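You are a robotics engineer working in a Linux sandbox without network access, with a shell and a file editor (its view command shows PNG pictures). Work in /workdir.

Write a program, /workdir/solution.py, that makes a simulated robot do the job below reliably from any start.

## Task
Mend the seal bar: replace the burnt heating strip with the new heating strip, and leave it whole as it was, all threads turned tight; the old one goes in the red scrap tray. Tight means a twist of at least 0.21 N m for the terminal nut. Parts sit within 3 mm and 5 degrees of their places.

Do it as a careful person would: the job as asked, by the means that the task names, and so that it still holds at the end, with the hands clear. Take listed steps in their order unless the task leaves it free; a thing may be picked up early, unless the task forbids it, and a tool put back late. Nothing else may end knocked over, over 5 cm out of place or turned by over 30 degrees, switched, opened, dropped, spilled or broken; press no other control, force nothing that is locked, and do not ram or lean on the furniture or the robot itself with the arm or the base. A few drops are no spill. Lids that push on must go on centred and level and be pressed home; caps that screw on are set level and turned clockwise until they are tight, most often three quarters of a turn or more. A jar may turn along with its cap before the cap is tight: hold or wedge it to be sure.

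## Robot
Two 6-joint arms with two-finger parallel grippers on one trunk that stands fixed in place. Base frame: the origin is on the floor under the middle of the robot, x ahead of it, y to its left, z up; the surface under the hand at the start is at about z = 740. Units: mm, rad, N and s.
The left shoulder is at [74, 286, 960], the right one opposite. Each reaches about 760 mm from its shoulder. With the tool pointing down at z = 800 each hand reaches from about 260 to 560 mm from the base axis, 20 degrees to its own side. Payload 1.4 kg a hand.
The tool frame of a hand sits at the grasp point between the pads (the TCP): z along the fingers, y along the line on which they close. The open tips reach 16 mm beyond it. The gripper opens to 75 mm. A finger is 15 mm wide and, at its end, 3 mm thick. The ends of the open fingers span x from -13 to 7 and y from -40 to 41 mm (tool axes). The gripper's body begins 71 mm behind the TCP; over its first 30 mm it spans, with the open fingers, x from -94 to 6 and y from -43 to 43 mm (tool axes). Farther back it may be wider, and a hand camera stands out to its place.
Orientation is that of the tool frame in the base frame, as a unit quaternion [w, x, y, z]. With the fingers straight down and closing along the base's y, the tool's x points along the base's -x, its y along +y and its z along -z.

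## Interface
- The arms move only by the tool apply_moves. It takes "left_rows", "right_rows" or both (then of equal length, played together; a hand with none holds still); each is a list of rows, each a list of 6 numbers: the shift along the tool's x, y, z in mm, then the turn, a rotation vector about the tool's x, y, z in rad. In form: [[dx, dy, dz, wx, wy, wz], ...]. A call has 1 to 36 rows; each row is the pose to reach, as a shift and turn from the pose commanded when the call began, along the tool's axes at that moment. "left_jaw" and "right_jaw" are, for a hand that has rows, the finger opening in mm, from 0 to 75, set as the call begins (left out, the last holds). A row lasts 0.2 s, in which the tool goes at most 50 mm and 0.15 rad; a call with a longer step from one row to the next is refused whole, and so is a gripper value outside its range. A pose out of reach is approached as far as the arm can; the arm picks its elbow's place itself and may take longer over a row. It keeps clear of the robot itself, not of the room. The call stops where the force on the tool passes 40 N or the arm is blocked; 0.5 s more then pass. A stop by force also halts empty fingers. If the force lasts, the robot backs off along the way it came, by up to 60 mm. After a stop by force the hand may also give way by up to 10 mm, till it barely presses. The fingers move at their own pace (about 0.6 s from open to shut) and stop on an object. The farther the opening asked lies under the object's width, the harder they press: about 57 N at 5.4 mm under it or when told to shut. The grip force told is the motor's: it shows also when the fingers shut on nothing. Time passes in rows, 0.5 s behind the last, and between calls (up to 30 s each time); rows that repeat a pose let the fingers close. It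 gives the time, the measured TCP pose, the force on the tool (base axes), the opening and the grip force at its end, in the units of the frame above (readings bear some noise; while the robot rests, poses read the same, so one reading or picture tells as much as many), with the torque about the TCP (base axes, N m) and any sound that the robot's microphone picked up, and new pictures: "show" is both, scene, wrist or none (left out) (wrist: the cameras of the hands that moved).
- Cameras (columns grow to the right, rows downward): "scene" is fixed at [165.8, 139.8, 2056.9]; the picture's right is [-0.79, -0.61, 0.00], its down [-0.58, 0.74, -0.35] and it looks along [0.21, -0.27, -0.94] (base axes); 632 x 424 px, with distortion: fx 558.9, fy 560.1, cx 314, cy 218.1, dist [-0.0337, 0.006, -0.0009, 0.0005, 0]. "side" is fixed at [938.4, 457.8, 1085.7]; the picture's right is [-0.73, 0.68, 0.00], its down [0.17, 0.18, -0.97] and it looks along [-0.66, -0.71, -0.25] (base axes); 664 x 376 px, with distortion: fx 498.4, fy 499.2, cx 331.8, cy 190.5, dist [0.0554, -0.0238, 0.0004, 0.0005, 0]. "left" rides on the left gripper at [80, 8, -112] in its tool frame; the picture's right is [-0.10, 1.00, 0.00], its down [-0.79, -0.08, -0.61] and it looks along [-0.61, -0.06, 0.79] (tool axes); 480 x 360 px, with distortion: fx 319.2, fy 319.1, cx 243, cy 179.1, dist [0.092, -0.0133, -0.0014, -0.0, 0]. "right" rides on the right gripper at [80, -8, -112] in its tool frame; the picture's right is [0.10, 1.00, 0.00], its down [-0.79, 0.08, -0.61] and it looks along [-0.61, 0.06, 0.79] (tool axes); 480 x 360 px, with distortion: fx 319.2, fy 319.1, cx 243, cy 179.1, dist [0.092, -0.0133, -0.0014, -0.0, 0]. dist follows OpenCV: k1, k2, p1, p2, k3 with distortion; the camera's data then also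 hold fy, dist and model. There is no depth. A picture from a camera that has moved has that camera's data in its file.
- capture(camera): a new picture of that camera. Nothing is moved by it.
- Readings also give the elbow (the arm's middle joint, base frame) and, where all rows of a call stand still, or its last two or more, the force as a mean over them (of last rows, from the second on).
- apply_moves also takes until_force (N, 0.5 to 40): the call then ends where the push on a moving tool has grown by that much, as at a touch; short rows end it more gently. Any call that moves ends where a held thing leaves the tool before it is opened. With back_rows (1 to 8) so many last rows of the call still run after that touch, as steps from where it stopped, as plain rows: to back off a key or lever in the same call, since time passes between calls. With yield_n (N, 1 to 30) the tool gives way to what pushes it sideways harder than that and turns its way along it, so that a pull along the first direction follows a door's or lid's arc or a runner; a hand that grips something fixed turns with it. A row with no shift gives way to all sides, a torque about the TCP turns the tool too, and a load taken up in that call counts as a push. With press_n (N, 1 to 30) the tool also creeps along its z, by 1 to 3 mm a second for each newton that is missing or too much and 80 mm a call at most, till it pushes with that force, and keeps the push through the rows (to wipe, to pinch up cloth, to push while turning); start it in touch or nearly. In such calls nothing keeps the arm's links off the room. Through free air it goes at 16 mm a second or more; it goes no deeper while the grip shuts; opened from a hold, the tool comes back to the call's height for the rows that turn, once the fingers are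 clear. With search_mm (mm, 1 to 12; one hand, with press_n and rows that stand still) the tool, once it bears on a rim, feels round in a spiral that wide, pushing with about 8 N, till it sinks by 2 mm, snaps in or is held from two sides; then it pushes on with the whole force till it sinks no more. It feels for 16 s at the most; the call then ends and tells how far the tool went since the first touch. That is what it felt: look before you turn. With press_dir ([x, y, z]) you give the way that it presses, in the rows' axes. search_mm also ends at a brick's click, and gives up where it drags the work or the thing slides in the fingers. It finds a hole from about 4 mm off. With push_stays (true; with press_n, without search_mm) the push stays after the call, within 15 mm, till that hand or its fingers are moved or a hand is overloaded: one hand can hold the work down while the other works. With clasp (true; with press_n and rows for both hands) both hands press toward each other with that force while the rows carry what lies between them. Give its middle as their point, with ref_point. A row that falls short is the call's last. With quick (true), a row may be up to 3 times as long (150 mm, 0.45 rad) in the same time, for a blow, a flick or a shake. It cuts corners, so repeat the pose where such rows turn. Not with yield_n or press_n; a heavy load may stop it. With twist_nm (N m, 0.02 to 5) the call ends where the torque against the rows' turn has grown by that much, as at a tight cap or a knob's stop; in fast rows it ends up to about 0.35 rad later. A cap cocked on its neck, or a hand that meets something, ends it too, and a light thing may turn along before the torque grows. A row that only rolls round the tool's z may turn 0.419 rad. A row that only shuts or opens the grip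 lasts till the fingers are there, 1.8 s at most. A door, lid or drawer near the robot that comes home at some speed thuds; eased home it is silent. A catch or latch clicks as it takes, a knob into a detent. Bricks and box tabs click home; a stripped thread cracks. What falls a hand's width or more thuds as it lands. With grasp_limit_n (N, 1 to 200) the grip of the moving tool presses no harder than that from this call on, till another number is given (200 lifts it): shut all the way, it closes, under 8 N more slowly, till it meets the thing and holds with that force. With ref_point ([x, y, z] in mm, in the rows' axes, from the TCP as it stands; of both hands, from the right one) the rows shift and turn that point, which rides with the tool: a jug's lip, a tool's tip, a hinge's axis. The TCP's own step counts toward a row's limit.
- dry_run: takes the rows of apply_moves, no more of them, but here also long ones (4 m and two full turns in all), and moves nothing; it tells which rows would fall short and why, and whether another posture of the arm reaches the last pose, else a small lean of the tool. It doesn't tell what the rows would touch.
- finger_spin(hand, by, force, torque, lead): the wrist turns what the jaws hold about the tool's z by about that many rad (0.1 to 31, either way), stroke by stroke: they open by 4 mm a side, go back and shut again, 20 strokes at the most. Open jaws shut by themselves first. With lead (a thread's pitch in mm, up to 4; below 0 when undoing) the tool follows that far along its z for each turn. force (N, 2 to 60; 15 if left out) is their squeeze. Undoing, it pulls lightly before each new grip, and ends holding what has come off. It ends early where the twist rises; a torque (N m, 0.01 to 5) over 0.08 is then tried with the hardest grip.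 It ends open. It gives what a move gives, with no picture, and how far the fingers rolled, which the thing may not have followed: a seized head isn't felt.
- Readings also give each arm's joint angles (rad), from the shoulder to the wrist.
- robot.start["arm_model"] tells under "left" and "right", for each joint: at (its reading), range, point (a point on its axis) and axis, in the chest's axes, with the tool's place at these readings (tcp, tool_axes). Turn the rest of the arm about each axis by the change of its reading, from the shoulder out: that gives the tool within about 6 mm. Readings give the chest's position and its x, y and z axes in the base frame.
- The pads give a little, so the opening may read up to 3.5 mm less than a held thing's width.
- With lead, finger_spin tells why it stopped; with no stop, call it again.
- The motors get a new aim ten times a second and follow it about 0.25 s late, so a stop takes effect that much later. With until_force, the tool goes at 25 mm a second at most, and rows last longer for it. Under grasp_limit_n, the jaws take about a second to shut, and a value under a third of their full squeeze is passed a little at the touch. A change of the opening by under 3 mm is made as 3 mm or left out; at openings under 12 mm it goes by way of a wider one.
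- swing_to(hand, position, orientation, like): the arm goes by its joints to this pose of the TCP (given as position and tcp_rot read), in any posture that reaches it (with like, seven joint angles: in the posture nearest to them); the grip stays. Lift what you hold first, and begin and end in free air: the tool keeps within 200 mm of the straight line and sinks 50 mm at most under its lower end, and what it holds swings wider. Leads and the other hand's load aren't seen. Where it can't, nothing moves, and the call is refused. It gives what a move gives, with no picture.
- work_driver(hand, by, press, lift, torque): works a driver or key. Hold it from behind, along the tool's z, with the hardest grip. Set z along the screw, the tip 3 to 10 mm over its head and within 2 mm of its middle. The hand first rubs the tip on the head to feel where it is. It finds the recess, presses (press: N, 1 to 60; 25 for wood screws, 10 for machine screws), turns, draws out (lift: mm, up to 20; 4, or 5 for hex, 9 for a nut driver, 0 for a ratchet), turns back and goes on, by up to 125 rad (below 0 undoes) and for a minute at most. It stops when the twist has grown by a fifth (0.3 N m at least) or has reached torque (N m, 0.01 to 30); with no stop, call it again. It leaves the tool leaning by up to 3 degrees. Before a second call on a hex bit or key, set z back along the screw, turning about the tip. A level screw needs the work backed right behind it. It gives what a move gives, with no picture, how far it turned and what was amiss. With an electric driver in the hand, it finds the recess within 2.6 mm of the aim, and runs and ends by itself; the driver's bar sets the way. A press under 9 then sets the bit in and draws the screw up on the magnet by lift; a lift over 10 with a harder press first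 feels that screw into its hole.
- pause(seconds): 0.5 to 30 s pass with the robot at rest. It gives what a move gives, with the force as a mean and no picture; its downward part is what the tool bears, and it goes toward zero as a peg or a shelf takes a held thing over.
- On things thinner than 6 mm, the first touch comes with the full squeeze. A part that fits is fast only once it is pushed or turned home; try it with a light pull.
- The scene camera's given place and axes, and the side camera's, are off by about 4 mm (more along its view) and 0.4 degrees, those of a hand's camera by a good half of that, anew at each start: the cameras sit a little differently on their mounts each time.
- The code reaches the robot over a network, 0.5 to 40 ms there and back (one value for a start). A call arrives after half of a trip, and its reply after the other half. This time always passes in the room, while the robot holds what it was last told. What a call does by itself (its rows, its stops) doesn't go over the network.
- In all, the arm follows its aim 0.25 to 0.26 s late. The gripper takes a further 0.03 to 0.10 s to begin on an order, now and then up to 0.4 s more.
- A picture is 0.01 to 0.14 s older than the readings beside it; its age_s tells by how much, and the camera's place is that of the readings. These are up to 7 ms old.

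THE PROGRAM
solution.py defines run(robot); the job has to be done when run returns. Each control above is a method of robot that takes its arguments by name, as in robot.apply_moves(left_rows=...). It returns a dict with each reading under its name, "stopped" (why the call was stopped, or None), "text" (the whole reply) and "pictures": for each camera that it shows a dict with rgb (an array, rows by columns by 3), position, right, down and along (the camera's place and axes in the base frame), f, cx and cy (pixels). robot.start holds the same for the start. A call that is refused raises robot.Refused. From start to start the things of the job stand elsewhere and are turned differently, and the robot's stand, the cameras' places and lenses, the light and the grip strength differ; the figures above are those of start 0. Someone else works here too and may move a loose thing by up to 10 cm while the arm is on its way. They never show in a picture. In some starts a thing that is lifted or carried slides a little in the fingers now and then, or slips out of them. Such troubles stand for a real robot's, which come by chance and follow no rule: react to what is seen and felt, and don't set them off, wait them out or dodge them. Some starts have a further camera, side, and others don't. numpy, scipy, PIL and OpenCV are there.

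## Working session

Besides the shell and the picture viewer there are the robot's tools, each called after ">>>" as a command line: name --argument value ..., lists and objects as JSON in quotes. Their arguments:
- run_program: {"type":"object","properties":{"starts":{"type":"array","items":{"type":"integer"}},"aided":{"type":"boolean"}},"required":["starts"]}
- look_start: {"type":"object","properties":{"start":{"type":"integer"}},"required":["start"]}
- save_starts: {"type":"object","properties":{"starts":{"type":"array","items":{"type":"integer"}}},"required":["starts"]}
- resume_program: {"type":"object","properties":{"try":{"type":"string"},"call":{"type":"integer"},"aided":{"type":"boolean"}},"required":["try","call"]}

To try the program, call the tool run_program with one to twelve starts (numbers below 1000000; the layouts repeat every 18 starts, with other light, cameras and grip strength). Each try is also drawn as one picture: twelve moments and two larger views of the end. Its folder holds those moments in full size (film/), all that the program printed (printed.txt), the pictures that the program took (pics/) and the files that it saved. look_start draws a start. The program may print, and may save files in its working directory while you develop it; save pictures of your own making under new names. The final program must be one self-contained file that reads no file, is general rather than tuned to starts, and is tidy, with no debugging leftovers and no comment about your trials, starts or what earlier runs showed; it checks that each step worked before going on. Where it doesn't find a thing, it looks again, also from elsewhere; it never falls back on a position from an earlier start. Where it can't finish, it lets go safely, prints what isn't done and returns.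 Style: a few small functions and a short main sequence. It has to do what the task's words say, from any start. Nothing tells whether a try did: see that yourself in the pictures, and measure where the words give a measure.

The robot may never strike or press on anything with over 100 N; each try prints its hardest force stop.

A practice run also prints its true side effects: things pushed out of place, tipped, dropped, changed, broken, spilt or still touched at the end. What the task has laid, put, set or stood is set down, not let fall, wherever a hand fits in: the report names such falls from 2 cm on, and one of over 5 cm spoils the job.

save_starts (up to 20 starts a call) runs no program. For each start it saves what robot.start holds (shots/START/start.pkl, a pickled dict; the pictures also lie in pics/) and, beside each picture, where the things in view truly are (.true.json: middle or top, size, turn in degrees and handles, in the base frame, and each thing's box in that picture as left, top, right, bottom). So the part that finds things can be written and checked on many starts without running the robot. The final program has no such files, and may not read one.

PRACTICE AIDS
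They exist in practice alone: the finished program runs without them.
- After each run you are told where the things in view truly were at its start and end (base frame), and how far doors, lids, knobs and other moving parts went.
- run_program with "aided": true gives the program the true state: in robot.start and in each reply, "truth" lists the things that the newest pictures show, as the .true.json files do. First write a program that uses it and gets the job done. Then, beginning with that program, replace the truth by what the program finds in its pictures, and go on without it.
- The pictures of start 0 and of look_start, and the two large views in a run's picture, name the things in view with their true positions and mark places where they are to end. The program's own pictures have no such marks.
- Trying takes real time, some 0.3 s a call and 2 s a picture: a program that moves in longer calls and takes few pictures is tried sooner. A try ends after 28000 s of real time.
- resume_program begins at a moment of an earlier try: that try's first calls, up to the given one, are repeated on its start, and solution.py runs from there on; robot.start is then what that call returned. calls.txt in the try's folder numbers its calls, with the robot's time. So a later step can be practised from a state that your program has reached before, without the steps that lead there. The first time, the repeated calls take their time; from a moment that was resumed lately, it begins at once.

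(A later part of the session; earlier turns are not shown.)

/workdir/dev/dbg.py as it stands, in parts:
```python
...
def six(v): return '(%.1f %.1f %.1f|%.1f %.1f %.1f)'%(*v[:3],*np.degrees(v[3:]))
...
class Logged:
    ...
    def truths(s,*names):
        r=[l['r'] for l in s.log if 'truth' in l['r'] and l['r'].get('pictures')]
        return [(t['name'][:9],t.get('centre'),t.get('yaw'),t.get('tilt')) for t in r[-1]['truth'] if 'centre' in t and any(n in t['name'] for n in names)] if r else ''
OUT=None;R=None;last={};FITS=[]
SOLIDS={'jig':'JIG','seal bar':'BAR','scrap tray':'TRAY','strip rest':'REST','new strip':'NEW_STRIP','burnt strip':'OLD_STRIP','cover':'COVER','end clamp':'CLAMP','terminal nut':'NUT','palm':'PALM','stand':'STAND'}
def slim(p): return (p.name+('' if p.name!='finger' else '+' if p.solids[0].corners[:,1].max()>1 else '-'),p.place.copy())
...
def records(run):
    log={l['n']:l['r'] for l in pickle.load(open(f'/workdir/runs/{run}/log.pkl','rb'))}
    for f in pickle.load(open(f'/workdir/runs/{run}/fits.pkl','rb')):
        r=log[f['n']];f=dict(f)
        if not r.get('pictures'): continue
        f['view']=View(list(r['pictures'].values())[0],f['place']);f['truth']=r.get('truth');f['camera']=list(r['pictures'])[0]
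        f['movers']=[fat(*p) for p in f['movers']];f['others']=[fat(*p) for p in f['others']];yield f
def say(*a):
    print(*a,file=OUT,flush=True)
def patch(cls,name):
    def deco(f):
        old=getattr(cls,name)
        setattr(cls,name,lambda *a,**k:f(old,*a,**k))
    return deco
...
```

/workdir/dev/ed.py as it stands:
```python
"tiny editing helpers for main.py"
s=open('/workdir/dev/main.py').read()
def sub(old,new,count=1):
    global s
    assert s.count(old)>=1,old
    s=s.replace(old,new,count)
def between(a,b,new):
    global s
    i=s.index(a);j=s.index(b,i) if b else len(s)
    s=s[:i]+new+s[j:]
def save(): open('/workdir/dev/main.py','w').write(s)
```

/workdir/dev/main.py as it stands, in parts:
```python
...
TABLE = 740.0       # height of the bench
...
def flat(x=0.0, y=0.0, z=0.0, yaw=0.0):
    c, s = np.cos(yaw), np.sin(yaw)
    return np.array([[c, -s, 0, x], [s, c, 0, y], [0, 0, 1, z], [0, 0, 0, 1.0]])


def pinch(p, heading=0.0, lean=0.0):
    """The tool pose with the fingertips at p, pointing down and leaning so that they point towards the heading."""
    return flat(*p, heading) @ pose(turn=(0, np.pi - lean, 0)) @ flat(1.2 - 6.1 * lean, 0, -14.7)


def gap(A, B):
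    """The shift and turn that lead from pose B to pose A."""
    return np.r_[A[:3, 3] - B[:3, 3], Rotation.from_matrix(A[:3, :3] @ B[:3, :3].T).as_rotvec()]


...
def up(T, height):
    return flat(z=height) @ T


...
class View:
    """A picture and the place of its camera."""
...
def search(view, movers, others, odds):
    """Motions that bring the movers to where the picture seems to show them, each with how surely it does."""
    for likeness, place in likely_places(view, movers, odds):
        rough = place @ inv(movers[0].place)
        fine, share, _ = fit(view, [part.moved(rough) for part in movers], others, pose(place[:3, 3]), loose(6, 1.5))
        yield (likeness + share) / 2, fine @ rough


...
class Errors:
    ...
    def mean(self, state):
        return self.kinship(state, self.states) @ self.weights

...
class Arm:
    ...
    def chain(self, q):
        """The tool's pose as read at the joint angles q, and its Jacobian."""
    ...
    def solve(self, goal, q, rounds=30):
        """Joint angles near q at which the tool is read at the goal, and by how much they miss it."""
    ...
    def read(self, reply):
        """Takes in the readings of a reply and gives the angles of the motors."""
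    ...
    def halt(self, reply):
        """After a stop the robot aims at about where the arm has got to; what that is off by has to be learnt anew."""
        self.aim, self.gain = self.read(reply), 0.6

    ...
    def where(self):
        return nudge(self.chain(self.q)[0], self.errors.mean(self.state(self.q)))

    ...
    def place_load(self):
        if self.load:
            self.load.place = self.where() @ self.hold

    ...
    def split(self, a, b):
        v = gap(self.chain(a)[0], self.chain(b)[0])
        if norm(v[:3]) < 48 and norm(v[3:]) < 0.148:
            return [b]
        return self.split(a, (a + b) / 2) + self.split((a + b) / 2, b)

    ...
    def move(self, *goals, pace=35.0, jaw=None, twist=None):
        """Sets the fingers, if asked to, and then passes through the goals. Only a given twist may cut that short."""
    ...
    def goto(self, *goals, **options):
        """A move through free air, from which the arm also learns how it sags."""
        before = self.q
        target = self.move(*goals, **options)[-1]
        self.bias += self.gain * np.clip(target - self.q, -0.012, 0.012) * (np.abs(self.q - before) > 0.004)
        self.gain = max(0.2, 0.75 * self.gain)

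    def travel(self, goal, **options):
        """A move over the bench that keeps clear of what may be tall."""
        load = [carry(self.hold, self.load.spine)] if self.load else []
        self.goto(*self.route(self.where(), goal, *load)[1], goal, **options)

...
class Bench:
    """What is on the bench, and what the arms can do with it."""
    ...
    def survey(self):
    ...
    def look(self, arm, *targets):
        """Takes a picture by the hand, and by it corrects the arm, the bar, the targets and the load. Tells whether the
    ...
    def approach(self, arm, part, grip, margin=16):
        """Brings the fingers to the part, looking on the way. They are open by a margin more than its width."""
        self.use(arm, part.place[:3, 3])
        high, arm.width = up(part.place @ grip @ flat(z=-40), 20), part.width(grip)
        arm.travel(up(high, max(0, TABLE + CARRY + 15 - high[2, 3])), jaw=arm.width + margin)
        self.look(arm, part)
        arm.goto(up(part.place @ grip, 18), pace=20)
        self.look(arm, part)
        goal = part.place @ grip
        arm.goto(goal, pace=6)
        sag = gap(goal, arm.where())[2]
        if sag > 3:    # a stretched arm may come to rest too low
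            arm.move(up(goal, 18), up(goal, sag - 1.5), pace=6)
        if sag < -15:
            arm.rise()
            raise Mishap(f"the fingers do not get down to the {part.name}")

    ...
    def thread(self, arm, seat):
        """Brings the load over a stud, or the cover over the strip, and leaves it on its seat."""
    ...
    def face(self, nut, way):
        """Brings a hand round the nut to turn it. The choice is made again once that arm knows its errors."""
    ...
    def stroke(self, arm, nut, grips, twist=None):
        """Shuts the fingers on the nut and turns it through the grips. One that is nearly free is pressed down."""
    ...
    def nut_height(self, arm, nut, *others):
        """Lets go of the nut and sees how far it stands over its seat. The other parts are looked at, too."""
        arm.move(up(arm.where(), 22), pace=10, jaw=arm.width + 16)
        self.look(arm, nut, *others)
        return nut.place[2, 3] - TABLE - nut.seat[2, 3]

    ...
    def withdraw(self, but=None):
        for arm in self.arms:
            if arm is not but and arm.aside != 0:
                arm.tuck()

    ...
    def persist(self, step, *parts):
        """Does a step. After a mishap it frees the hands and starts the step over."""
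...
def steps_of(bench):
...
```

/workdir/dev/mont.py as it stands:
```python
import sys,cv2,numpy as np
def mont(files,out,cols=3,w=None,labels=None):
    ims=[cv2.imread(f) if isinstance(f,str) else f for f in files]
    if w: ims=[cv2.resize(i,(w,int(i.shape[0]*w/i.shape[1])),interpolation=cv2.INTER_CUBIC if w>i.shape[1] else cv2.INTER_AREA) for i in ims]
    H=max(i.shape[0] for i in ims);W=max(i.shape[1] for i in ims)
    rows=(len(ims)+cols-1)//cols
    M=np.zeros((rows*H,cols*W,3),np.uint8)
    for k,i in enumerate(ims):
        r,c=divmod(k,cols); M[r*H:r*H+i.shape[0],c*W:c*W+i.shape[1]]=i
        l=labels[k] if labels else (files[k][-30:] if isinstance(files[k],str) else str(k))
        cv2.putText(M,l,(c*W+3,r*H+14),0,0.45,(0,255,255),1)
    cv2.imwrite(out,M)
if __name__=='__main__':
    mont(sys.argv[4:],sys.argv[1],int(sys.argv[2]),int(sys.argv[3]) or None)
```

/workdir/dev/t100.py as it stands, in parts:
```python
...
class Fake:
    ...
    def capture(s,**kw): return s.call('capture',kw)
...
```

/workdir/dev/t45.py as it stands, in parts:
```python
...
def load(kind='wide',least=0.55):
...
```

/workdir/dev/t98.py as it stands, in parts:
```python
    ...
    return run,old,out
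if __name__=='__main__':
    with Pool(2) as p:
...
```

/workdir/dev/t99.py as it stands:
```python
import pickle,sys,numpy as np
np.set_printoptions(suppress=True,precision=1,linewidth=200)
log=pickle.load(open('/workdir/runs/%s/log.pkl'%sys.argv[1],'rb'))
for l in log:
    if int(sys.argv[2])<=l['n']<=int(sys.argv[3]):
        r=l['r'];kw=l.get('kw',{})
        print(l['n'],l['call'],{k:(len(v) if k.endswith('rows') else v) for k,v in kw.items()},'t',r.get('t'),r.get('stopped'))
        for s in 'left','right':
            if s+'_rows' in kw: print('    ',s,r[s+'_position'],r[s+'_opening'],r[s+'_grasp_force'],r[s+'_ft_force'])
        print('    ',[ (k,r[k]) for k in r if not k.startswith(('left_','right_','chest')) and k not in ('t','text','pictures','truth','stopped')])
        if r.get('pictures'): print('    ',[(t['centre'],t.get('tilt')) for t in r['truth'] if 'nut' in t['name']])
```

```bash
cd /workdir && cat > dev/x90006.py <<'EOF'
import json,dbg
from dbg import *
def recorded(name):
    P='/workdir/runs/082_start90006/pics/'+name
    return View(dict(json.load(open(P+'.json')),rgb=cv2.imread(P+'.png')[...,::-1].copy()))
def build():
    B=Bench(type('X',(),dict(start=pickle.load(open('/workdir/shots/90006/start.pkl','rb')))))
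    B.overviews=lambda:(recorded(n+'_scene') for n in ('004','007','010'));B.survey();del B.overviews
    B.old.place=B.tray.place@flat(z=5);B.new.place=B.bar.place@B.new.seat
    B.mounted=[B.bar,B.new,B.cover,*B.clamps,B.nuts[0]];B.robot=None
    for A in B.arms: A.robot=None
    print(B.nuts[1].place[:3,3]);pickle.dump(B,open('/workdir/dev/b90006.pkl','wb'))
def go(robot):
    dbg.OUT=open('dbg.txt','w');dbg.R=R=Logged(robot);R.n=464
    B=pickle.load(open('/workdir/dev/b90006.pkl','rb'));B.robot=R;nut=B.nuts[1];A=B.arms[1]
    def tell(what): R.capture(camera='scene');say('==',what,R.truths('seal bar','end clamp','terminal'))
    try:
        for arm in B.arms: arm.robot=R;arm.halt(robot.start)
        B.arms[0].aside=0.0
        A.load,A.width,nut.undone=nut,28.,6.5;A.hold=A.gripped=inv(pinch((0,0,2.5)))
        nut.lay=flat(420,-340,TABLE);nut.refuge=B.top,nut.lay;A.place_load()
        A.move(up(A.where(),45),pace=7);B.look(A);B.look(A)
        seat=max((nut.seat@t for t in nut.turns),key=lambda s:(B.bar.place@s)[:3,0]@nut.place[:3,0])
        B.thread(A,seat);tell('threaded')
        arm,grips=B.face(nut,-1);B.stroke(arm,nut,grips);B.nut_height(arm,nut);tell('caught')
        nut.lost=True;B.mounted.remove(nut);B.persist(B.refit,nut);tell('found %s'%(nut in B.mounted))
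        nut.undone=6.5;B.persist(B.take_off,nut);tell('taken off')
        for name,*step in steps_of(B)[13:]: B.persist(*step);tell(name)
        B.withdraw()
    except Exception as e:
        say(traceback.format_exc());print('FAILED',repr(e))
    finally:
        pickle.dump(R.log,open('log.pkl','wb'));pickle.dump(FITS,open('fits.pkl','wb'))
if __name__=='__main__': dbg.OUT=sys.stdout;build()
EOF
cd dev && python x90006.py && cd .. && cat > solution.py <<'EOF'
import sys
sys.path.insert(0,'/workdir/dev')
import x90006
def run(robot):
    x90006.go(robot)
EOF
```

```text
  search jig 0.87 [ 506.7 -141.7  740. ] 44.8 | 0.64 [ 533.  -115.6  740. ] 44.8 | 0.59 [552.5 -96.2 740. ] 44.8 | 0.62 [ 472.2 -175.9  740. ] 44.8
  search scrap tray 0.88 [455.1   0.5 740. ] 43.3 | 0.78 [431.7 -21.6 740. ] 43.3 | 0.77 [479.5  23.5 740. ] 43.3 | 0.72 [408.5 -43.5 740. ] 43.3
  search new strip 0.77 [ 534.3 -251.1  754. ] 48.1 | 0.33 [ 498.4 -228.1  754. ] 65.3 | 0.37 [ 506.5 -368.8  754. ] -37.5 | 0.32 [ 586.9 -361.2  754. ] 2.7
  search strip rest 0.84 [ 552.7 -267.1  740. ] 48.1 | 0.51 [ 543.1 -280.7  740. ] 45.2 | 0.32 [ 616.1 -362.4  740. ] -40.8 | 0.30 [ 506.9 -329.   740. ] 58.2
[ 394.6 -253.   794. ]
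```

>>> resume_program --try "082_start90006" --call 464 --aided true

```text
start 90006: the program ran to its end; ended at 1130 s after 16 calls; force stops 0; side effects: none; picture: runs/085_start90006/film.png
truly, at the start (base frame, mm): new heating strip middle [537.0, -245.0, 756.0], turned -132.0 degrees; non-stick cover middle [510.0, -135.0, 775.0], turned -135.0 degrees; end clamp middle [616.0, -29.0, 787.0], turned -135.0 degrees; end clamp middle [403.0, -242.0, 787.0], turned 45.0 degrees; terminal nut middle [622.0, -23.0, 802.0], turned -135.0 degrees; terminal nut middle [398.0, -247.0, 802.0], turned -135.0 degrees; scrap top [457.0, 7.0, 744.0], turned -137.0 degrees; seal bar middle [510.0, -135.0, 775.0], turned -135.0 degrees; strip rest middle [556.0, -261.0, 747.0], turned -132.0 degrees; red scrap tray middle [457.0, 7.0, 752.0], turned -137.0 degrees; figure six type block middle [152.0, -432.0, 761.0], turned -135.0 degrees; dash type block middle [105.0, -385.0, 761.0], turned -135.0 degrees; figure eight type block middle [199.0, -479.0, 761.0], turned -135.0 degrees; type tray middle [158.0, -473.0, 746.0], turned -135.0 degrees; figure seven type block middle [245.0, -525.0, 761.0], turned -135.0 degrees; slash type block middle [117.0, -467.0, 761.0], turned -135.0 degrees
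truly, at the end (base frame, mm): 
FAILED Mishap('the terminal nut is not seen at its place')
```

```bash
cd /workdir && cp dev/main_082.py solution.py; grep -v "^    move.*jaw \(2[5-7]\|39\|40\)\.[0-9]$" runs/084_start90006/dbg.txt | cut -c1-200 | head -150
```

```text
grep: runs/084_start90006/dbg.txt: No such file or directory
```

```bash
cd /workdir && cut -c1-220 runs/085_start90006/dbg.txt | head -60; ls runs/085_start90006
```

```text
    move 465 r (-4.3 -0.8 -12.1|-0.3 1.5 -0.0) F [-1.6 -0.4 -2.4] M -0.02 jaw 25.6
  fingers 0.59 (-0.8 -0.2 -1.6|0.0 -0.0 0.0)
  look 466  | jig 0.83/0.86 arm(-5.5 -8.6 1.7|0.7 -1.4 3.6) | seal bar 0.82 1.1 -0.5 0.0 -0.2° | load 0.19/0.40/0.40/0.39/0.26/0.33(3.0 -0.1 7.3|-0.0 -0.2 0.0) at [-153.4   -6.7   91.3]
  look 467  | jig 0.85/0.86 arm(0.5 -0.3 0.2|0.2 0.2 -0.0) | seal bar 0.80 0.8 -0.5 0.0 -0.1° | load 0.42/0.42/0.30/0.41/0.27/0.37(0.2 0.0 -0.2|0.0 -0.1 0.0) at [-153.1   -7.1   91.7]
  look 469  | jig 0.71/0.73/0.79 arm(-0.2 -0.4 -0.3|0.0 0.1 -0.0) | seal bar 0.68 0.6 -0.2 0.0 -0.1° | load 0.41/0.43/0.31/0.41/0.22/0.30(0.2 0.0 -0.2|0.0 -0.1 0.0) at [-162.3    1.3   82.7]
  look 471  | jig 0.79/0.84 arm(-0.1 -0.4 0.3|0.0 -0.1 -0.1) | seal bar 0.75 0.5 -0.2 0.0 -0.1° | load 0.41/0.41/0.31/0.41/0.24/0.39(0.2 0.1 -0.2|0.0 -0.1 0.0) at [-159.1    1.4   66.7]
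    at [-0.7  6.2 -6.5] 
    at [-1.6 -0.3 -3.4] 
    at [ 1.1  1.2 -3.5] 
    move 475 r (-0.1 0.1 4.9|-0.1 0.3 -0.1) F [-0.3 -0.7  4.7] M -0.01 jaw 25.6
  held 476  | load 0.44/0.46/0.32/0.43/0.34/0.34(0.4 0.1 -0.2|0.0 -0.1 0.0)
    at [0.9 1.  7.5] 
  look 477  | jig 0.77/0.81 arm(-0.1 0.6 0.3|0.0 -0.0 0.1) | seal bar 0.77 0.1 0.1 0.0 0.0° | load 0.43/0.47/0.33/0.41/0.32/0.31(0.4 0.1 -0.2|0.0 -0.1 0.0) at [-156.4    0.8   58.7]
    at [1.  1.5 7.7] 
  MISHAP 480 the terminal nut is not seen at its place pin<look<let_go
  look 480  | jig 0.71/0.72/0.84 arm(0.3 0.1 -0.0|0.0 -0.1 0.0) | seal bar 0.76 -0.1 0.6 0.0 0.1° | terminal  0.05
Traceback (most recent call last):
  File "/workdir/dev/x90006.py", line 24, in go
    B.thread(A,seat);tell('threaded')
    ~~~~~~~~^^^^^^^^
  File "/workdir/dev/main.py", line 1244, in thread
    self.let_go(arm, part)
    ~~~~~~~~~~~^^^^^^^^^^^
  File "/workdir/dev/main.py", line 1158, in let_go
    self.look(arm, part)
    ~~~~~~~~~^^^^^^^^^^^
  File "/workdir/dev/dbg.py", line 50, in <lambda>
    setattr(cls,name,lambda *a,**k:f(old,*a,**k))
                                   ~^^^^^^^^^^^^
  File "/workdir/dev/dbg.py", line 96, in _
    try: return old(B,A,*t,**k)
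                ~~~^^^^^^^^^^^^
  File "/workdir/dev/main.py", line 947, in look
    self.pin(arm, part, self.doubt(part), FAINT if part.fallen() else SEEN)
    ~~~~~~~~^^^^^^^^^^^^^^^^^^^^^^^^^^^^^^^^^^^^^^^^^^^^^^^^^^^^^^^^^^^^^^^
  File "/workdir/dev/dbg.py", line 50, in <lambda>
    setattr(cls,name,lambda *a,**k:f(old,*a,**k))
                                   ~^^^^^^^^^^^^
  File "/workdir/dev/dbg.py", line 133, in _
    if last.get('line') is not None: return old(B,A,part,*a)
                                            ~~~^^^^^^^^^^^^^
  File "/workdir/dev/main.py", line 982, in pin
    raise Mishap(f"the {part.name} is not seen at its place")
main.Mishap: the terminal nut is not seen at its place

calls.txt
dbg.txt
film
film.png
fits.pkl
log.pkl
ov_466.jpg
ov_467.jpg
ov_469.jpg
ov_471.jpg
ov_476.jpg
ov_477.jpg
ov_480.jpg
pics
printed.txt
solution.py
```

```bash
cd /workdir && P=runs/085_start90006; python dev/mont.py view/m90006c.jpg 3 600 $P/ov_471.jpg $P/ov_477.jpg $P/ov_480.jpg; sed -n 60,63p dev/main.py; python dev/t99.py 085_start90006 466 480 | grep -A3 capture | grep -v "^--" | cut -c1-150
```

```text
def pinch(p, heading=0.0, lean=0.0):
    """The tool pose with the fingertips at p, pointing down and leaning so that they point towards the heading."""
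    return flat(*p, heading) @ pose(turn=(0, np.pi - lean, 0)) @ flat(1.2 - 6.1 * lean, 0, -14.7)

466 capture {'camera': 'right'} t None None
     [('taken', '')]
     [([622.0, -23.0, 802.0], 0), ([402.0, -248.0, 846.0], 1)]
467 capture {'camera': 'right'} t None None
     [('taken', '')]
     [([622.0, -23.0, 802.0], 0), ([402.0, -248.0, 846.0], 1)]
468 apply_moves {'right_rows': 1} t 1115.8 None
469 capture {'camera': 'right'} t None None
     [('taken', '')]
     [([622.0, -23.0, 802.0], 0), ([390.0, -248.0, 837.0], 3)]
470 apply_moves {'right_rows': 1} t 1117.9 None
471 capture {'camera': 'right'} t None None
     [('taken', '')]
     [([622.0, -23.0, 802.0], 0), ([392.0, -247.0, 821.0], 2)]
472 apply_moves {'right_rows': 6} t 1120.6 None
476 capture {'camera': 'right'} t None None
     [('taken', '')]
     [([622.0, -23.0, 802.0], 0), ([394.0, -245.0, 813.0], 1)]
477 capture {'camera': 'right'} t None None
     [('taken', '')]
     [([622.0, -23.0, 802.0], 0), ([394.0, -245.0, 813.0], 1)]
478 apply_moves {'right_rows': 1} t 1127.9 None
480 capture {'camera': 'right'} t None None
     [('taken', '')]
     [([622.0, -23.0, 802.0], 0)]
```

View /workdir/view/m90006c.jpg

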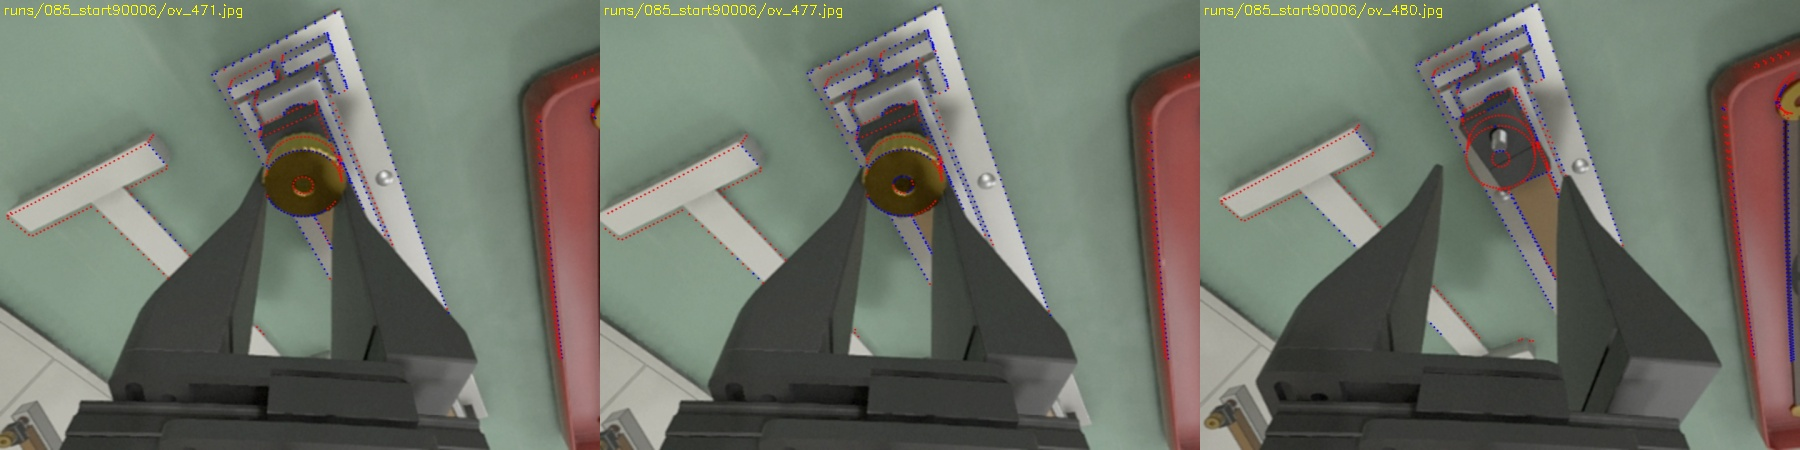

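```bash
cd /workdir && cat > dev/t113.py <<'EOF'
import glob,re,numpy as np
np.set_printoptions(suppress=True,precision=1,linewidth=200)
rows=[]
for f in sorted(glob.glob('runs/07[48]*/dbg.txt')+glob.glob('runs/081*/dbg.txt')):
    L=open(f).read().split('\n');step=0
    for a,b,c,d in zip(L,L[1:],L[2:],L[3:]):
        if a.startswith('STEP'): step=int(a.split()[1])
        if a.startswith('  look') and b.startswith('  look') and 'load' not in b and c.startswith('    move') and '(' in c:
            v=np.array(re.search(r'\(([^|]*)\|',c).group(1).split(),float);rows.append((f[5:-8],step,v,d.split()[-1] if d.startswith('    move') else d.split()[0] if d.split() else ''))
h=np.array([np.hypot(*r[2][:2]) for r in rows]);print(len(h),np.histogram(h,np.arange(0,12))[0])
for s in range(1,16):
    V=np.array([r[2] for r in rows if r[1]==s])
    if len(V): print(s,len(V),V.mean(0),V.std(0))
for r,x in zip(rows,h):
    if x>4.8: print(r)
EOF
python dev/t113.py
```

```text
536 [289 201  34   5   4   1   1   1   0   0   0]
1 61 [-0.5  0.  -1.1] [1.1 0.7 2.5]
2 60 [-0.1  0.1 -0.3] [0.7 0.5 0.7]
3 30 [-0.7  0.2 -0.9] [0.9 0.6 1.1]
4 30 [ 0.3  0.3 -0.1] [0.9 0.6 0.8]
5 30 [-0.3  0.2 -0.4] [0.8 0.8 0.7]
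6 31 [0.1 0.4 0.3] [0.7 0.8 1.3]
7 31 [-0.5 -0.  -0.3] [1.  0.6 0.9]
8 40 [-0.2 -0.  -0.1] [1.2 0.5 1.3]
9 31 [-0.5  0.1  0.2] [1.3 0.7 0.7]
10 31 [ 0.  -0.2  0.3] [0.7 0.6 0.5]
11 37 [-0.3  0.3  1. ] [1.  1.2 6.2]
12 37 [-0.2  0.1 -0.7] [0.8 0.9 1.8]
13 32 [ 0.3 -0.2  0.2] [2.2 1.  1. ]
14 52 [-0.4 -0.1 -0.1] [0.7 0.8 0.7]
15 3 [ 0.  -0.1 -0.4] [0.3 0.4 0.5]
('074_start4002', 13, array([ 7.7, -1.7,  2.3]), '26.3')
('081_start81006', 13, array([5.5, 0.2, 0.4]), '26.8')
('081_start81010', 11, array([-3.4,  6.1, 37.6]), 'MISHAP')
```

```bash
cd /workdir/dev && python - <<'EOF'
from ed import *
sub('''    def travel(self, goal, **options):
''','''    def home_in(self, goal, **options):
        """A short move through free air. While it ends far beside its goal, the arm learns faster and repeats it."""
        start = self.where()
        self.goto(goal, **options)
        for _ in range(3):
            miss = gap(self.where(), goal)
            if norm(miss[:2]) > 3.5 and miss[2] < 10:
                self.gain = 0.6
                self.goto(start, **options)
                self.goto(goal, **options)

    def travel(self, goal, **options):
''')
sub("        arm.goto(up(part.place @ grip, 18), pace=20)\n","        arm.home_in(up(part.place @ grip, 18), pace=20)\n")
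save()
EOF
sed -i 's/inv(pinch((0,0,2.5)))/inv(pinch((7,0,2.5)))/' x90006.py
python - <<'EOF'
s=open('/workdir/dev/x90006.py').read()
s=s.replace("        for name,*step in","        A.bias+=np.linalg.solve(A.chain(A.q)[1],[9,0,0,0,0,0])\n        for name,*step in")
open('/workdir/dev/x90006.py','w').write(s)
open('/workdir/dev/dbg.py','a').write('''
@patch(Arm,'home_in')
def _(old,A,goal,**k):
    n=R.n;r=old(A,goal,**k)
    if R.n>n+1: say('  HOME',R.n,R.n-n,six(gap(A.where(),goal)))
    return r
@patch(Bench,'bar_raised')
def _(old,B,A,h):
    r=old(B,A,h);say('  RAISED',R.n,r,'%.1f'%h,' '.join('%.2f'%f[1] for f in last['fits'][-3:]),R.truths('seal bar','terminal'));return r
''')
EOF
cd .. && cat > solution.py <<'EOF'
import sys
sys.path.insert(0,'/workdir/dev')
import x90006
def run(robot):
    x90006.go(robot)
EOF
```

```text
(no output)
```

>>> resume_program --try "082_start90006" --call 464 --aided true

```text
start 90006: the program ran to its end; ended at 1597 s after 187 calls; force stops 0; side effects: none; picture: runs/086_start90006/film.png
truly, at the start (base frame, mm): new heating strip middle [537.0, -245.0, 756.0], turned -132.0 degrees; non-stick cover middle [510.0, -135.0, 775.0], turned -135.0 degrees; end clamp middle [616.0, -29.0, 787.0], turned -135.0 degrees; end clamp middle [403.0, -242.0, 787.0], turned 45.0 degrees; terminal nut middle [622.0, -23.0, 802.0], turned -135.0 degrees; terminal nut middle [398.0, -247.0, 802.0], turned -135.0 degrees; scrap top [457.0, 7.0, 744.0], turned -137.0 degrees; seal bar middle [510.0, -135.0, 775.0], turned -135.0 degrees; strip rest middle [556.0, -261.0, 747.0], turned -132.0 degrees; red scrap tray middle [457.0, 7.0, 752.0], turned -137.0 degrees; figure six type block middle [152.0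, -432.0, 761.0], turned -135.0 degrees; dash type block middle [105.0, -385.0, 761.0], turned -135.0 degrees; figure eight type block middle [199.0, -479.0, 761.0], turned -135.0 degrees; type tray middle [158.0, -473.0, 746.0], turned -135.0 degrees; figure seven type block middle [245.0, -525.0, 761.0], turned -135.0 degrees; slash type block middle [117.0, -467.0, 761.0], turned -135.0 degrees
truly, at the end (base frame, mm): non-stick cover middle [510.0, -134.0, 775.0], turned -135.0 degrees; end clamp middle [618.0, -29.0, 787.0], turned -136.0 degrees; end clamp middle [403.0, -241.0, 787.0], turned 45.0 degrees; terminal nut middle [622.0, -23.0, 802.0], turned 1.0 degrees; terminal nut middle [398.0, -246.0, 802.0], turned -112.0 degrees; burnt heating strip middle [461.0, 8.0, 746.0], turned -136.0 degrees; scrap top [460.0, 9.0, 744.0], turned -137.0 degrees; slash type block middle [117.0, -467.0, 761.0], turned -135.0 degrees; figure two type block middle [163.0, -514.0, 761.0], turned -135.0 degrees; figure six type block middle [152.0, -432.0, 761.0], turned -135.0 degrees; dash type block middle [105.0, -385.0, 761.0], turned -135.0 degrees; figure eight type block middle [199.0, -479.0, 761.0], turned -135.0 degrees; type tray middle [158.0, -473.0, 746.0], turned -135.0 degrees; figure four type block middle [210.0, -561.0, 761.0], turned -135.0 degrees; figure seven type block middle [245.0, -525.0, 761.0], turned -135.0 degrees; type holder middle [-28.0, -658.0, 761.0], turned -135.0 degrees
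the nut is still on its thread
```

```bash
cd /workdir && cp solution.py dev/stub90006.py; cp dev/main_082.py solution.py; D=$(ls -d runs/08*_start90006 | tail -1); echo $D; grep -v "^    move.*jaw \(2[5-7]\|39\|40\)\.[0-9]$" $D/dbg.txt | cut -c1-230 | head -150
```

```text
runs/086_start90006
  fingers 0.59 (-0.8 -0.2 -1.6|0.0 -0.0 0.0)
  look 466  | jig 0.84/0.86 arm(-5.1 -8.4 1.5|0.6 -1.2 3.6) | seal bar 0.84 1.1 -0.4 0.0 -0.2° | load 0.58/0.59(1.0 0.1 0.3|0.1 -0.1 0.0) at [-157.6   -4.1   98.3]
  look 467  | jig 0.86/0.87 arm(0.5 -0.3 0.3|0.2 0.2 -0.0) | seal bar 0.81 0.8 -0.5 0.0 -0.1° | load 0.57/0.59(1.0 0.1 0.3|0.1 -0.1 0.0) at [-157.1   -4.7   98.6]
  look 469  | jig 0.75/0.74/0.79 arm(-0.1 -1.0 0.1|0.1 -0.0 -0.1) | seal bar 0.73 0.5 -0.1 0.0 -0.1° | load 0.58/0.57(1.1 0.0 0.2|0.0 -0.1 0.0) at [-161.2    1.1   86.3]
  look 471  | jig 0.80/0.82 arm(-0.6 1.1 0.2|0.0 -0.0 0.1) | seal bar 0.80 -0.2 0.5 0.0 0.2° | load 0.66(1.2 -0.1 0.1|-0.0 -0.2 0.0) at [-161.6    3.    66. ]
    at [-0.1  6.6  0.5] 
    at [-1.9  0.8  0.1] 
    at [-0.8 -0.4 -4.9] 
  held 476  | load 0.65/0.64(1.3 0.0 0.2|0.1 0.0 0.0)
    at [-0.5  0.8  6.2] 
  look 477  | jig 0.78/0.86 arm(-0.3 -0.5 -0.0|-0.0 0.0 -0.0) | seal bar 0.73 0.5 0.2 0.0 -0.0° | load 0.66(1.4 0.0 0.2|0.1 0.0 0.0) at [-159.     0.7   60.7]
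    at [-1.2  0.1  6.1] 
  look 480  | jig 0.74/0.76/0.78 arm(0.5 0.5 0.1|-0.0 -0.1 0.1) | seal bar 0.77 -0.2 0.7 0.0 0.2° | terminal  0.77 -0.3 -0.6 0.7 0.0°
== threaded [('end clamp', [617.0, -28.0, 787.0], -135.0, 0), ('end clamp', [403.0, -241.0, 787.0], 45.0, 0), ('terminal ', [622.0, -23.0, 802.0], 1.0, 0), ('terminal ', [398.0, -246.0, 808.0], -165.0, 0), ('seal bar', [510.0, -13
  look 484  | jig 0.83/0.85 arm(-0.5 3.0 0.8|0.1 -0.3 0.3) | seal bar 0.90 0.0 0.5 0.0 -0.0° | terminal  0.84 -0.1 0.4 0.5 0.0°
  look 486  | jig 0.82/0.88 arm(-0.2 0.3 0.0|0.0 0.0 0.0) | seal bar 0.73 -0.1 0.5 0.0 0.1° | terminal  0.82 -0.1 -0.3 -0.1 -0.0°
  look 488  | jig 0.82/0.90 arm(0.4 -1.0 -0.1|-0.1 0.0 0.0) | seal bar 0.76 -0.1 0.8 0.0 0.2° | terminal  0.83 0.5 -0.8 0.3 -0.0°
  look 490  | jig 0.78/0.86 arm(-0.4 1.0 0.3|-0.0 -0.0 0.2) | seal bar 0.59 -0.2 0.7 0.0 0.1° | terminal  0.80 0.2 0.1 -0.3 -0.0°
    move 491 r (-2.1 -1.0 -3.0|-0.0 0.6 0.2) F [1.4 1.  0.6] M 0.00 jaw 44.4
  face right lean 0 19
  look 494  | jig 0.79/0.78 arm(0.1 0.5 -0.3|-0.2 -0.2 0.1) | seal bar 0.86 -0.1 0.4 0.0 0.0° | terminal  0.86 -0.5 0.9 0.2 0.0°
== caught [('end clamp', [617.0, -28.0, 787.0], -135.0, 0), ('end clamp', [403.0, -241.0, 787.0], 45.0, 0), ('terminal ', [622.0, -23.0, 802.0], 1.0, 0), ('terminal ', [398.0, -246.0, 808.0], 58.0, 0), ('seal bar', [510.0, -134.0,
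  changes 498 terminal nut 0.93 [ 387. -280.] -6 | 0.44 [ 345. -103.] 3 | 0.41 [ 429. -373.] 3
  look 501  | jig 0.78/0.73 arm(0.2 -0.5 -1.4|-0.0 0.0 -0.1) | seal bar 0.57 -0.2 0.4 0.0 0.0°
  pin 501  | terminal  0.74 -0.4 -0.1 0.0 -1.0° [ 402.2 -252.3  794. ] yaw -148 z-axis [  0   0 100]   {U73 T52 E40 D51} {U75 T67 E50 D57} [('terminal ', [622.0, -23.0, 802.0], 1.0, 0), ('terminal ', [398.0, -246.0, 808.0], 58.0, 
  look 503  | jig 0.76/0.73 arm(0.2 0.3 -0.5|0.0 -0.1 0.1) | seal bar 0.56 -0.2 0.4 0.0 0.0°
  pin 503  | terminal  0.70 -0.6 -0.1 0.0 1.1° [ 401.8 -252.4  794. ] yaw -48 z-axis [  0   0 100]   {U72 T48 E43 D51} {U75 T68 E49 D56} [('terminal ', [622.0, -23.0, 802.0], 1.0, 0), ('terminal ', [398.0, -246.0, 808.0], 58.0, 0)
    at [ 5.4 -5.   0. ] 
    at [ 0. -0.  6.] 
== found True [('end clamp', [617.0, -28.0, 787.0], -135.0, 0), ('end clamp', [403.0, -241.0, 787.0], 45.0, 0), ('terminal ', [622.0, -23.0, 802.0], 1.0, 0), ('terminal ', [398.0, -246.0, 808.0], 58.0, 0), ('seal bar', [510.0, -13
  plan 0.4s cost 0.2 right lean 0 grip [-1.2  0.  17.2] to [ 420. -370.  740.] 0
  look 506  | jig 0.74/0.77/0.86 arm(0.5 -0.7 0.1|-0.0 -0.1 -0.1) | seal bar 0.57 -0.4 0.7 0.0 0.2° | terminal  0.79 -0.3 -0.5 0.1 -0.0°
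  look 508  | jig 0.78/0.87 arm(-0.3 0.0 -0.1|-0.0 0.1 0.0) | seal bar 0.80 -0.2 0.6 0.0 0.2° | terminal  0.78 -0.0 -0.0 -0.2 -0.0°
    move 509 r (-0.2 -0.0 -1.1|-0.2 0.2 0.0) F [-0.3 -0.6  1.8] M -0.03 jaw 44.0
    at [-0.6 -0.1  5.9] 
  RAISED 512 True 0.9 0.83 0.82 0.79 [('terminal ', [622.0, -23.0, 802.0], 1.0, 0), ('terminal ', [398.0, -246.0, 808.0], 58.0, 0), ('seal bar', [510.0, -134.0, 775.0], -135.0, 0)]
  MISHAP 513 the nut is still on its thread lift<take<transfer<park<take_off
  look 517  | jig 0.79/0.87 arm(0.3 -1.8 -0.1|-0.1 0.0 -0.3) | seal bar 0.67 -0.1 0.9 0.0 -0.0° | terminal  0.83 0.2 -0.8 0.7 0.0°
  look 519  | jig 0.82/0.88 arm(-0.3 0.5 -0.1|-0.0 0.0 0.1) | seal bar 0.70 0.2 0.2 0.0 -0.0° | terminal  0.82 -0.6 0.5 0.1 0.0°
  look 521  | jig 0.85/0.87 arm(0.1 -0.3 -0.0|-0.0 -0.0 -0.0) | seal bar 0.87 0.3 0.3 0.0 -0.1° | terminal  0.82 -0.2 0.1 0.6 0.0°
  look 523  | jig 0.81/0.81 arm(0.2 -0.4 -0.0|-0.0 -0.1 -0.1) | seal bar 0.86 -0.0 0.3 0.0 -0.0° | terminal  0.84 0.1 0.2 -0.1 0.0°
    move 524 r (-0.5 -0.0 -0.9|-0.1 -0.1 -0.1) F [-3.3 -0.9  1.5] M 0.00 jaw 44.4
  face right lean 0 19
  look 533  | jig 0.76/0.76/0.88 arm(-0.1 -0.1 -0.1|-0.0 0.0 0.0) | seal bar 0.58 -0.3 0.7 0.0 0.1° | terminal  0.83 1.0 -0.4 -0.2 0.0°
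  plan 0.4s cost 0.2 right lean 0 grip [-1.2  0.  17.2] to [ 420. -370.  740.] 0
  look 535  | jig 0.87/0.88 arm(0.1 0.8 -0.4|-0.1 0.0 0.1) | seal bar 0.83 -0.1 0.5 0.0 -0.0° | terminal  0.80 -0.5 -0.1 0.5 0.0°
  look 537  | jig 0.82/0.89 arm(-0.0 0.1 -0.1|-0.0 -0.0 0.0) | seal bar 0.78 -0.1 0.3 0.0 -0.0° | terminal  0.86 0.1 0.1 0.0 0.0°
    move 538 r (-0.1 0.7 -0.1|0.2 -0.2 0.1) F [-1.4  0.4  1. ] M 0.01 jaw 43.6
    at [-0.2 -0.1  6.3] 
  RAISED 541 False 9.2 0.69 0.77 0.84 [('terminal ', [622.0, -23.0, 802.0], 1.0, 0), ('terminal ', [398.0, -246.0, 816.0], -111.0, 0), ('seal bar', [510.0, -134.0, 775.0], -135.0, 0)]
  look 543  | jig 0.85/0.89 arm(0.0 -0.1 -0.2|-0.0 -0.0 -0.0) | seal bar 0.80 0.0 0.5 0.0 -0.1° | load 0.61/0.60(0.4 0.2 0.0|0.1 -0.1 -0.0) at [-158.7    0.3   87.8]
  look 546  | jig 0.83/0.82 arm(-0.8 -0.3 -0.5|-0.1 0.1 0.0) | seal bar 0.41 | load 0.63/0.63(0.4 0.1 0.0|0.0 -0.2 -0.0)
  look 551  | jig 0.88/0.86 arm(-0.7 -1.8 -0.6|-0.1 0.1 -0.2) | terminal  0.79 1.1 -0.6 0.0 -0.0°
== taken off [('end clamp', [617.0, -28.0, 787.0], -135.0, 0), ('end clamp', [403.0, -241.0, 787.0], 45.0, 0), ('terminal ', [622.0, -23.0, 802.0], 1.0, 0), ('terminal ', [425.0, -363.0, 748.0], -111.0, 0), ('seal bar', [510.0, -1
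    at [ -64.3 -102.6  -54. ] 
    at [ -64.3 -102.6  -54. ] 
  plan 0.3s cost 0.2 right lean 0 grip [-1.2  0.  17.2] to [ 394.5 -252.4  794. ] 15
  plan 0.3s cost 0.2 right lean 0 grip [-1.2  0.  17.2] to [ 394.5 -252.4  794. ] 15
  look 555  | jig 0.73/0.74/0.83 arm(-0.3 0.9 -0.4|0.1 0.1 0.1) | seal bar 0.50 -0.3 0.8 0.0 0.0° | terminal  0.76 0.2 -0.1 0.0 -0.0°
  HOME 562 7 (6.9 -1.4 4.1|-0.0 -1.3 -0.0)
  look 563  | jig 0.85/0.85 arm(0.1 0.9 0.1|0.0 0.0 0.1) | terminal  0.73 -0.5 0.0 0.0 -1.4°
    move 564 r (2.6 -2.0 -0.3|-0.2 -0.2 -0.2) F [-0.6 -0.3  1.6] M 0.02 jaw 43.6
    at [ -64.6 -102.6  -54. ] 
  look 567  | jig 0.72/0.75/0.83 arm(0.1 0.3 -0.1|0.0 0.0 0.1) | seal bar 0.51 -0.4 0.8 0.0 0.0° | load 0.66(-0.3 0.1 -0.0|0.0 -0.1 0.0)
  look 569  | jig 0.76/0.87 arm(-0.5 0.9 -0.3|-0.1 0.1 0.1) | seal bar 0.79 -0.1 0.3 0.0 0.0° | load 0.57/0.57(-0.2 0.2 -0.0|0.2 -0.1 0.0) at [-154.5    2.2   95.6]
  look 571  | jig 0.76/0.79/0.86 arm(0.3 -0.5 0.1|-0.0 -0.1 -0.1) | seal bar 0.77 -0.2 0.4 0.0 0.1° | load 0.65/0.66(-0.2 0.2 -0.1|0.1 -0.0 0.0) at [-157.8   -1.6   73.2]
    at [ 4.9  8.6 -4.7] 
    at [ 7.1  3.2 -1. ] 
    at [ 8.2  3.4 -1.2] 
    at [ 8.2  3.  -1.2] 
    at [ 8.4  3.8 -1.2] 
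    at [ 8.5  2.1 -1.4] 
    at [ 9.3  0.  -1.5] 
    at [ 9.2  1.4 -1.3] 
    at [ 9.2 -2.2 -1.4] 
    at [ 9.5  0.2 -1.7] 
    at [ 9.  -1.  -1.4] 
    at [ 3.8 -3.1  3. ] 
    at [-0.   2.6  0.2] 
    at [-3.  -2.3  0.3] 
    at [ 4.7 -0.8 -0.4] 
    at [-1.5  2.2 -0.2] 
    at [ 1.2 -4.7 -0.2] 
    at [ 3.5  2.4 -0.1] 
    at [-1.2 -1.1 -5.1] 
  held 592  | load 0.77(-0.2 0.1 -0.1|0.1 -0.1 0.0)
    at [-1.1 -1.2  6. ] 
  look 593  | jig 0.79/0.87 arm(-0.1 0.6 -0.0|0.0 -0.0 0.1) | seal bar 0.80 0.1 -0.6 0.0 -0.1° | load 0.78(-0.2 0.1 -0.1|0.1 -0.1 0.0) at [-158.6    0.6   60.4]
    at [-0.8  0.2  5.9] 
  look 596  | jig 0.75/0.76/0.78 arm(-0.0 -0.2 -0.1|-0.0 0.0 -0.0) | seal bar 0.74 -0.0 -0.7 0.0 -0.0° | terminal  0.80 -0.6 -0.1 0.3 0.0°
== put a nut back [('end clamp', [616.0, -29.0, 787.0], -135.0, 0), ('end clamp', [403.0, -242.0, 787.0], 45.0, 0), ('terminal ', [621.0, -23.0, 802.0], 1.0, 0), ('terminal ', [398.0, -247.0, 808.0], -92.0, 0), ('seal bar', [509.0
  look 599  | jig 0.82/0.85 arm(-0.1 0.0 -0.1|0.0 0.1 -0.0) | seal bar 0.90 0.0 -0.5 0.0 -0.1° | terminal  0.87 -0.1 0.0 0.6 -0.0°
  look 601  | jig 0.84/0.90 arm(0.1 -0.3 0.2|-0.0 -0.0 -0.1) | seal bar 0.75 -0.0 -0.6 0.0 -0.0° | terminal  0.80 -0.2 -0.1 -0.2 0.0°
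  look 603  | jig 0.74/0.78/0.88 arm(0.3 -1.5 -0.0|0.0 0.0 -0.3) | seal bar 0.82 -0.7 0.1 0.0 0.2° | terminal  0.81 0.6 -0.7 0.2 0.0°
  look 605  | jig 0.79/0.88 arm(0.1 -0.2 0.2|-0.0 -0.0 -0.0) | seal bar 0.67 -0.7 0.0 0.0 0.1° | terminal  0.79 0.4 -0.3 0.1 -0.0°
    move 606 r (1.0 0.8 -0.6|0.2 -0.1 -0.2) F [-0.4  0.2  1.7] M 0.04 jaw 44.4
  face right lean 0 19
  !! 637 stopped in row 19 (right hand): the torque grew by the amount asked []
  look 646  | jig 0.81/0.80 arm(-0.5 1.2 0.2|-0.0 0.0 0.3) | seal bar 0.88 0.3 0.1 0.0 -0.2° | terminal  0.84 -0.4 0.9 -0.1 0.0° | end clamp 0.61 -0.1 0.1 0.0 -0.0°
== tighten it [('end clamp', [618.0, -29.0, 787.0], -136.0, 0), ('end clamp', [403.0, -241.0, 787.0], 45.0, 0), ('terminal ', [622.0, -23.0, 802.0], 1.0, 0), ('terminal ', [398.0, -246.0, 802.0], -112.0, 0), ('seal bar', [510.0, -
  look 649  | jig 0.73/0.73/0.67 arm(0.1 -0.7 -0.8|-0.3 0.2 -0.1) | seal bar 0.61 0.2 0.2 0.0 -0.1°
  pin 649  | cover 0.82 1.7 -0.7 0.0 -0.1° [ 508.6 -142.2  767. ] yaw 45 z-axis [  0   0 100]   [('non-stick', [510.0, -134.0, 775.0], -135.0, 0)]
    at [ 0.7 -1.4 -0. ] [144.7  -1.9  -0. ]
  SHIFT 649 0.7 true [0.7 0.7 0. ] right cam [-198.   186.4  189.7]
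== check the cover [('end clamp', [618.0, -29.0, 787.0], -136.0, 0), ('end clamp', [403.0, -241.0, 787.0], 45.0, 0), ('terminal ', [622.0, -23.0, 802.0], 1.0, 0), ('terminal ', [398.0, -246.0, 802.0], -112.0, 0), ('seal bar', [510
```

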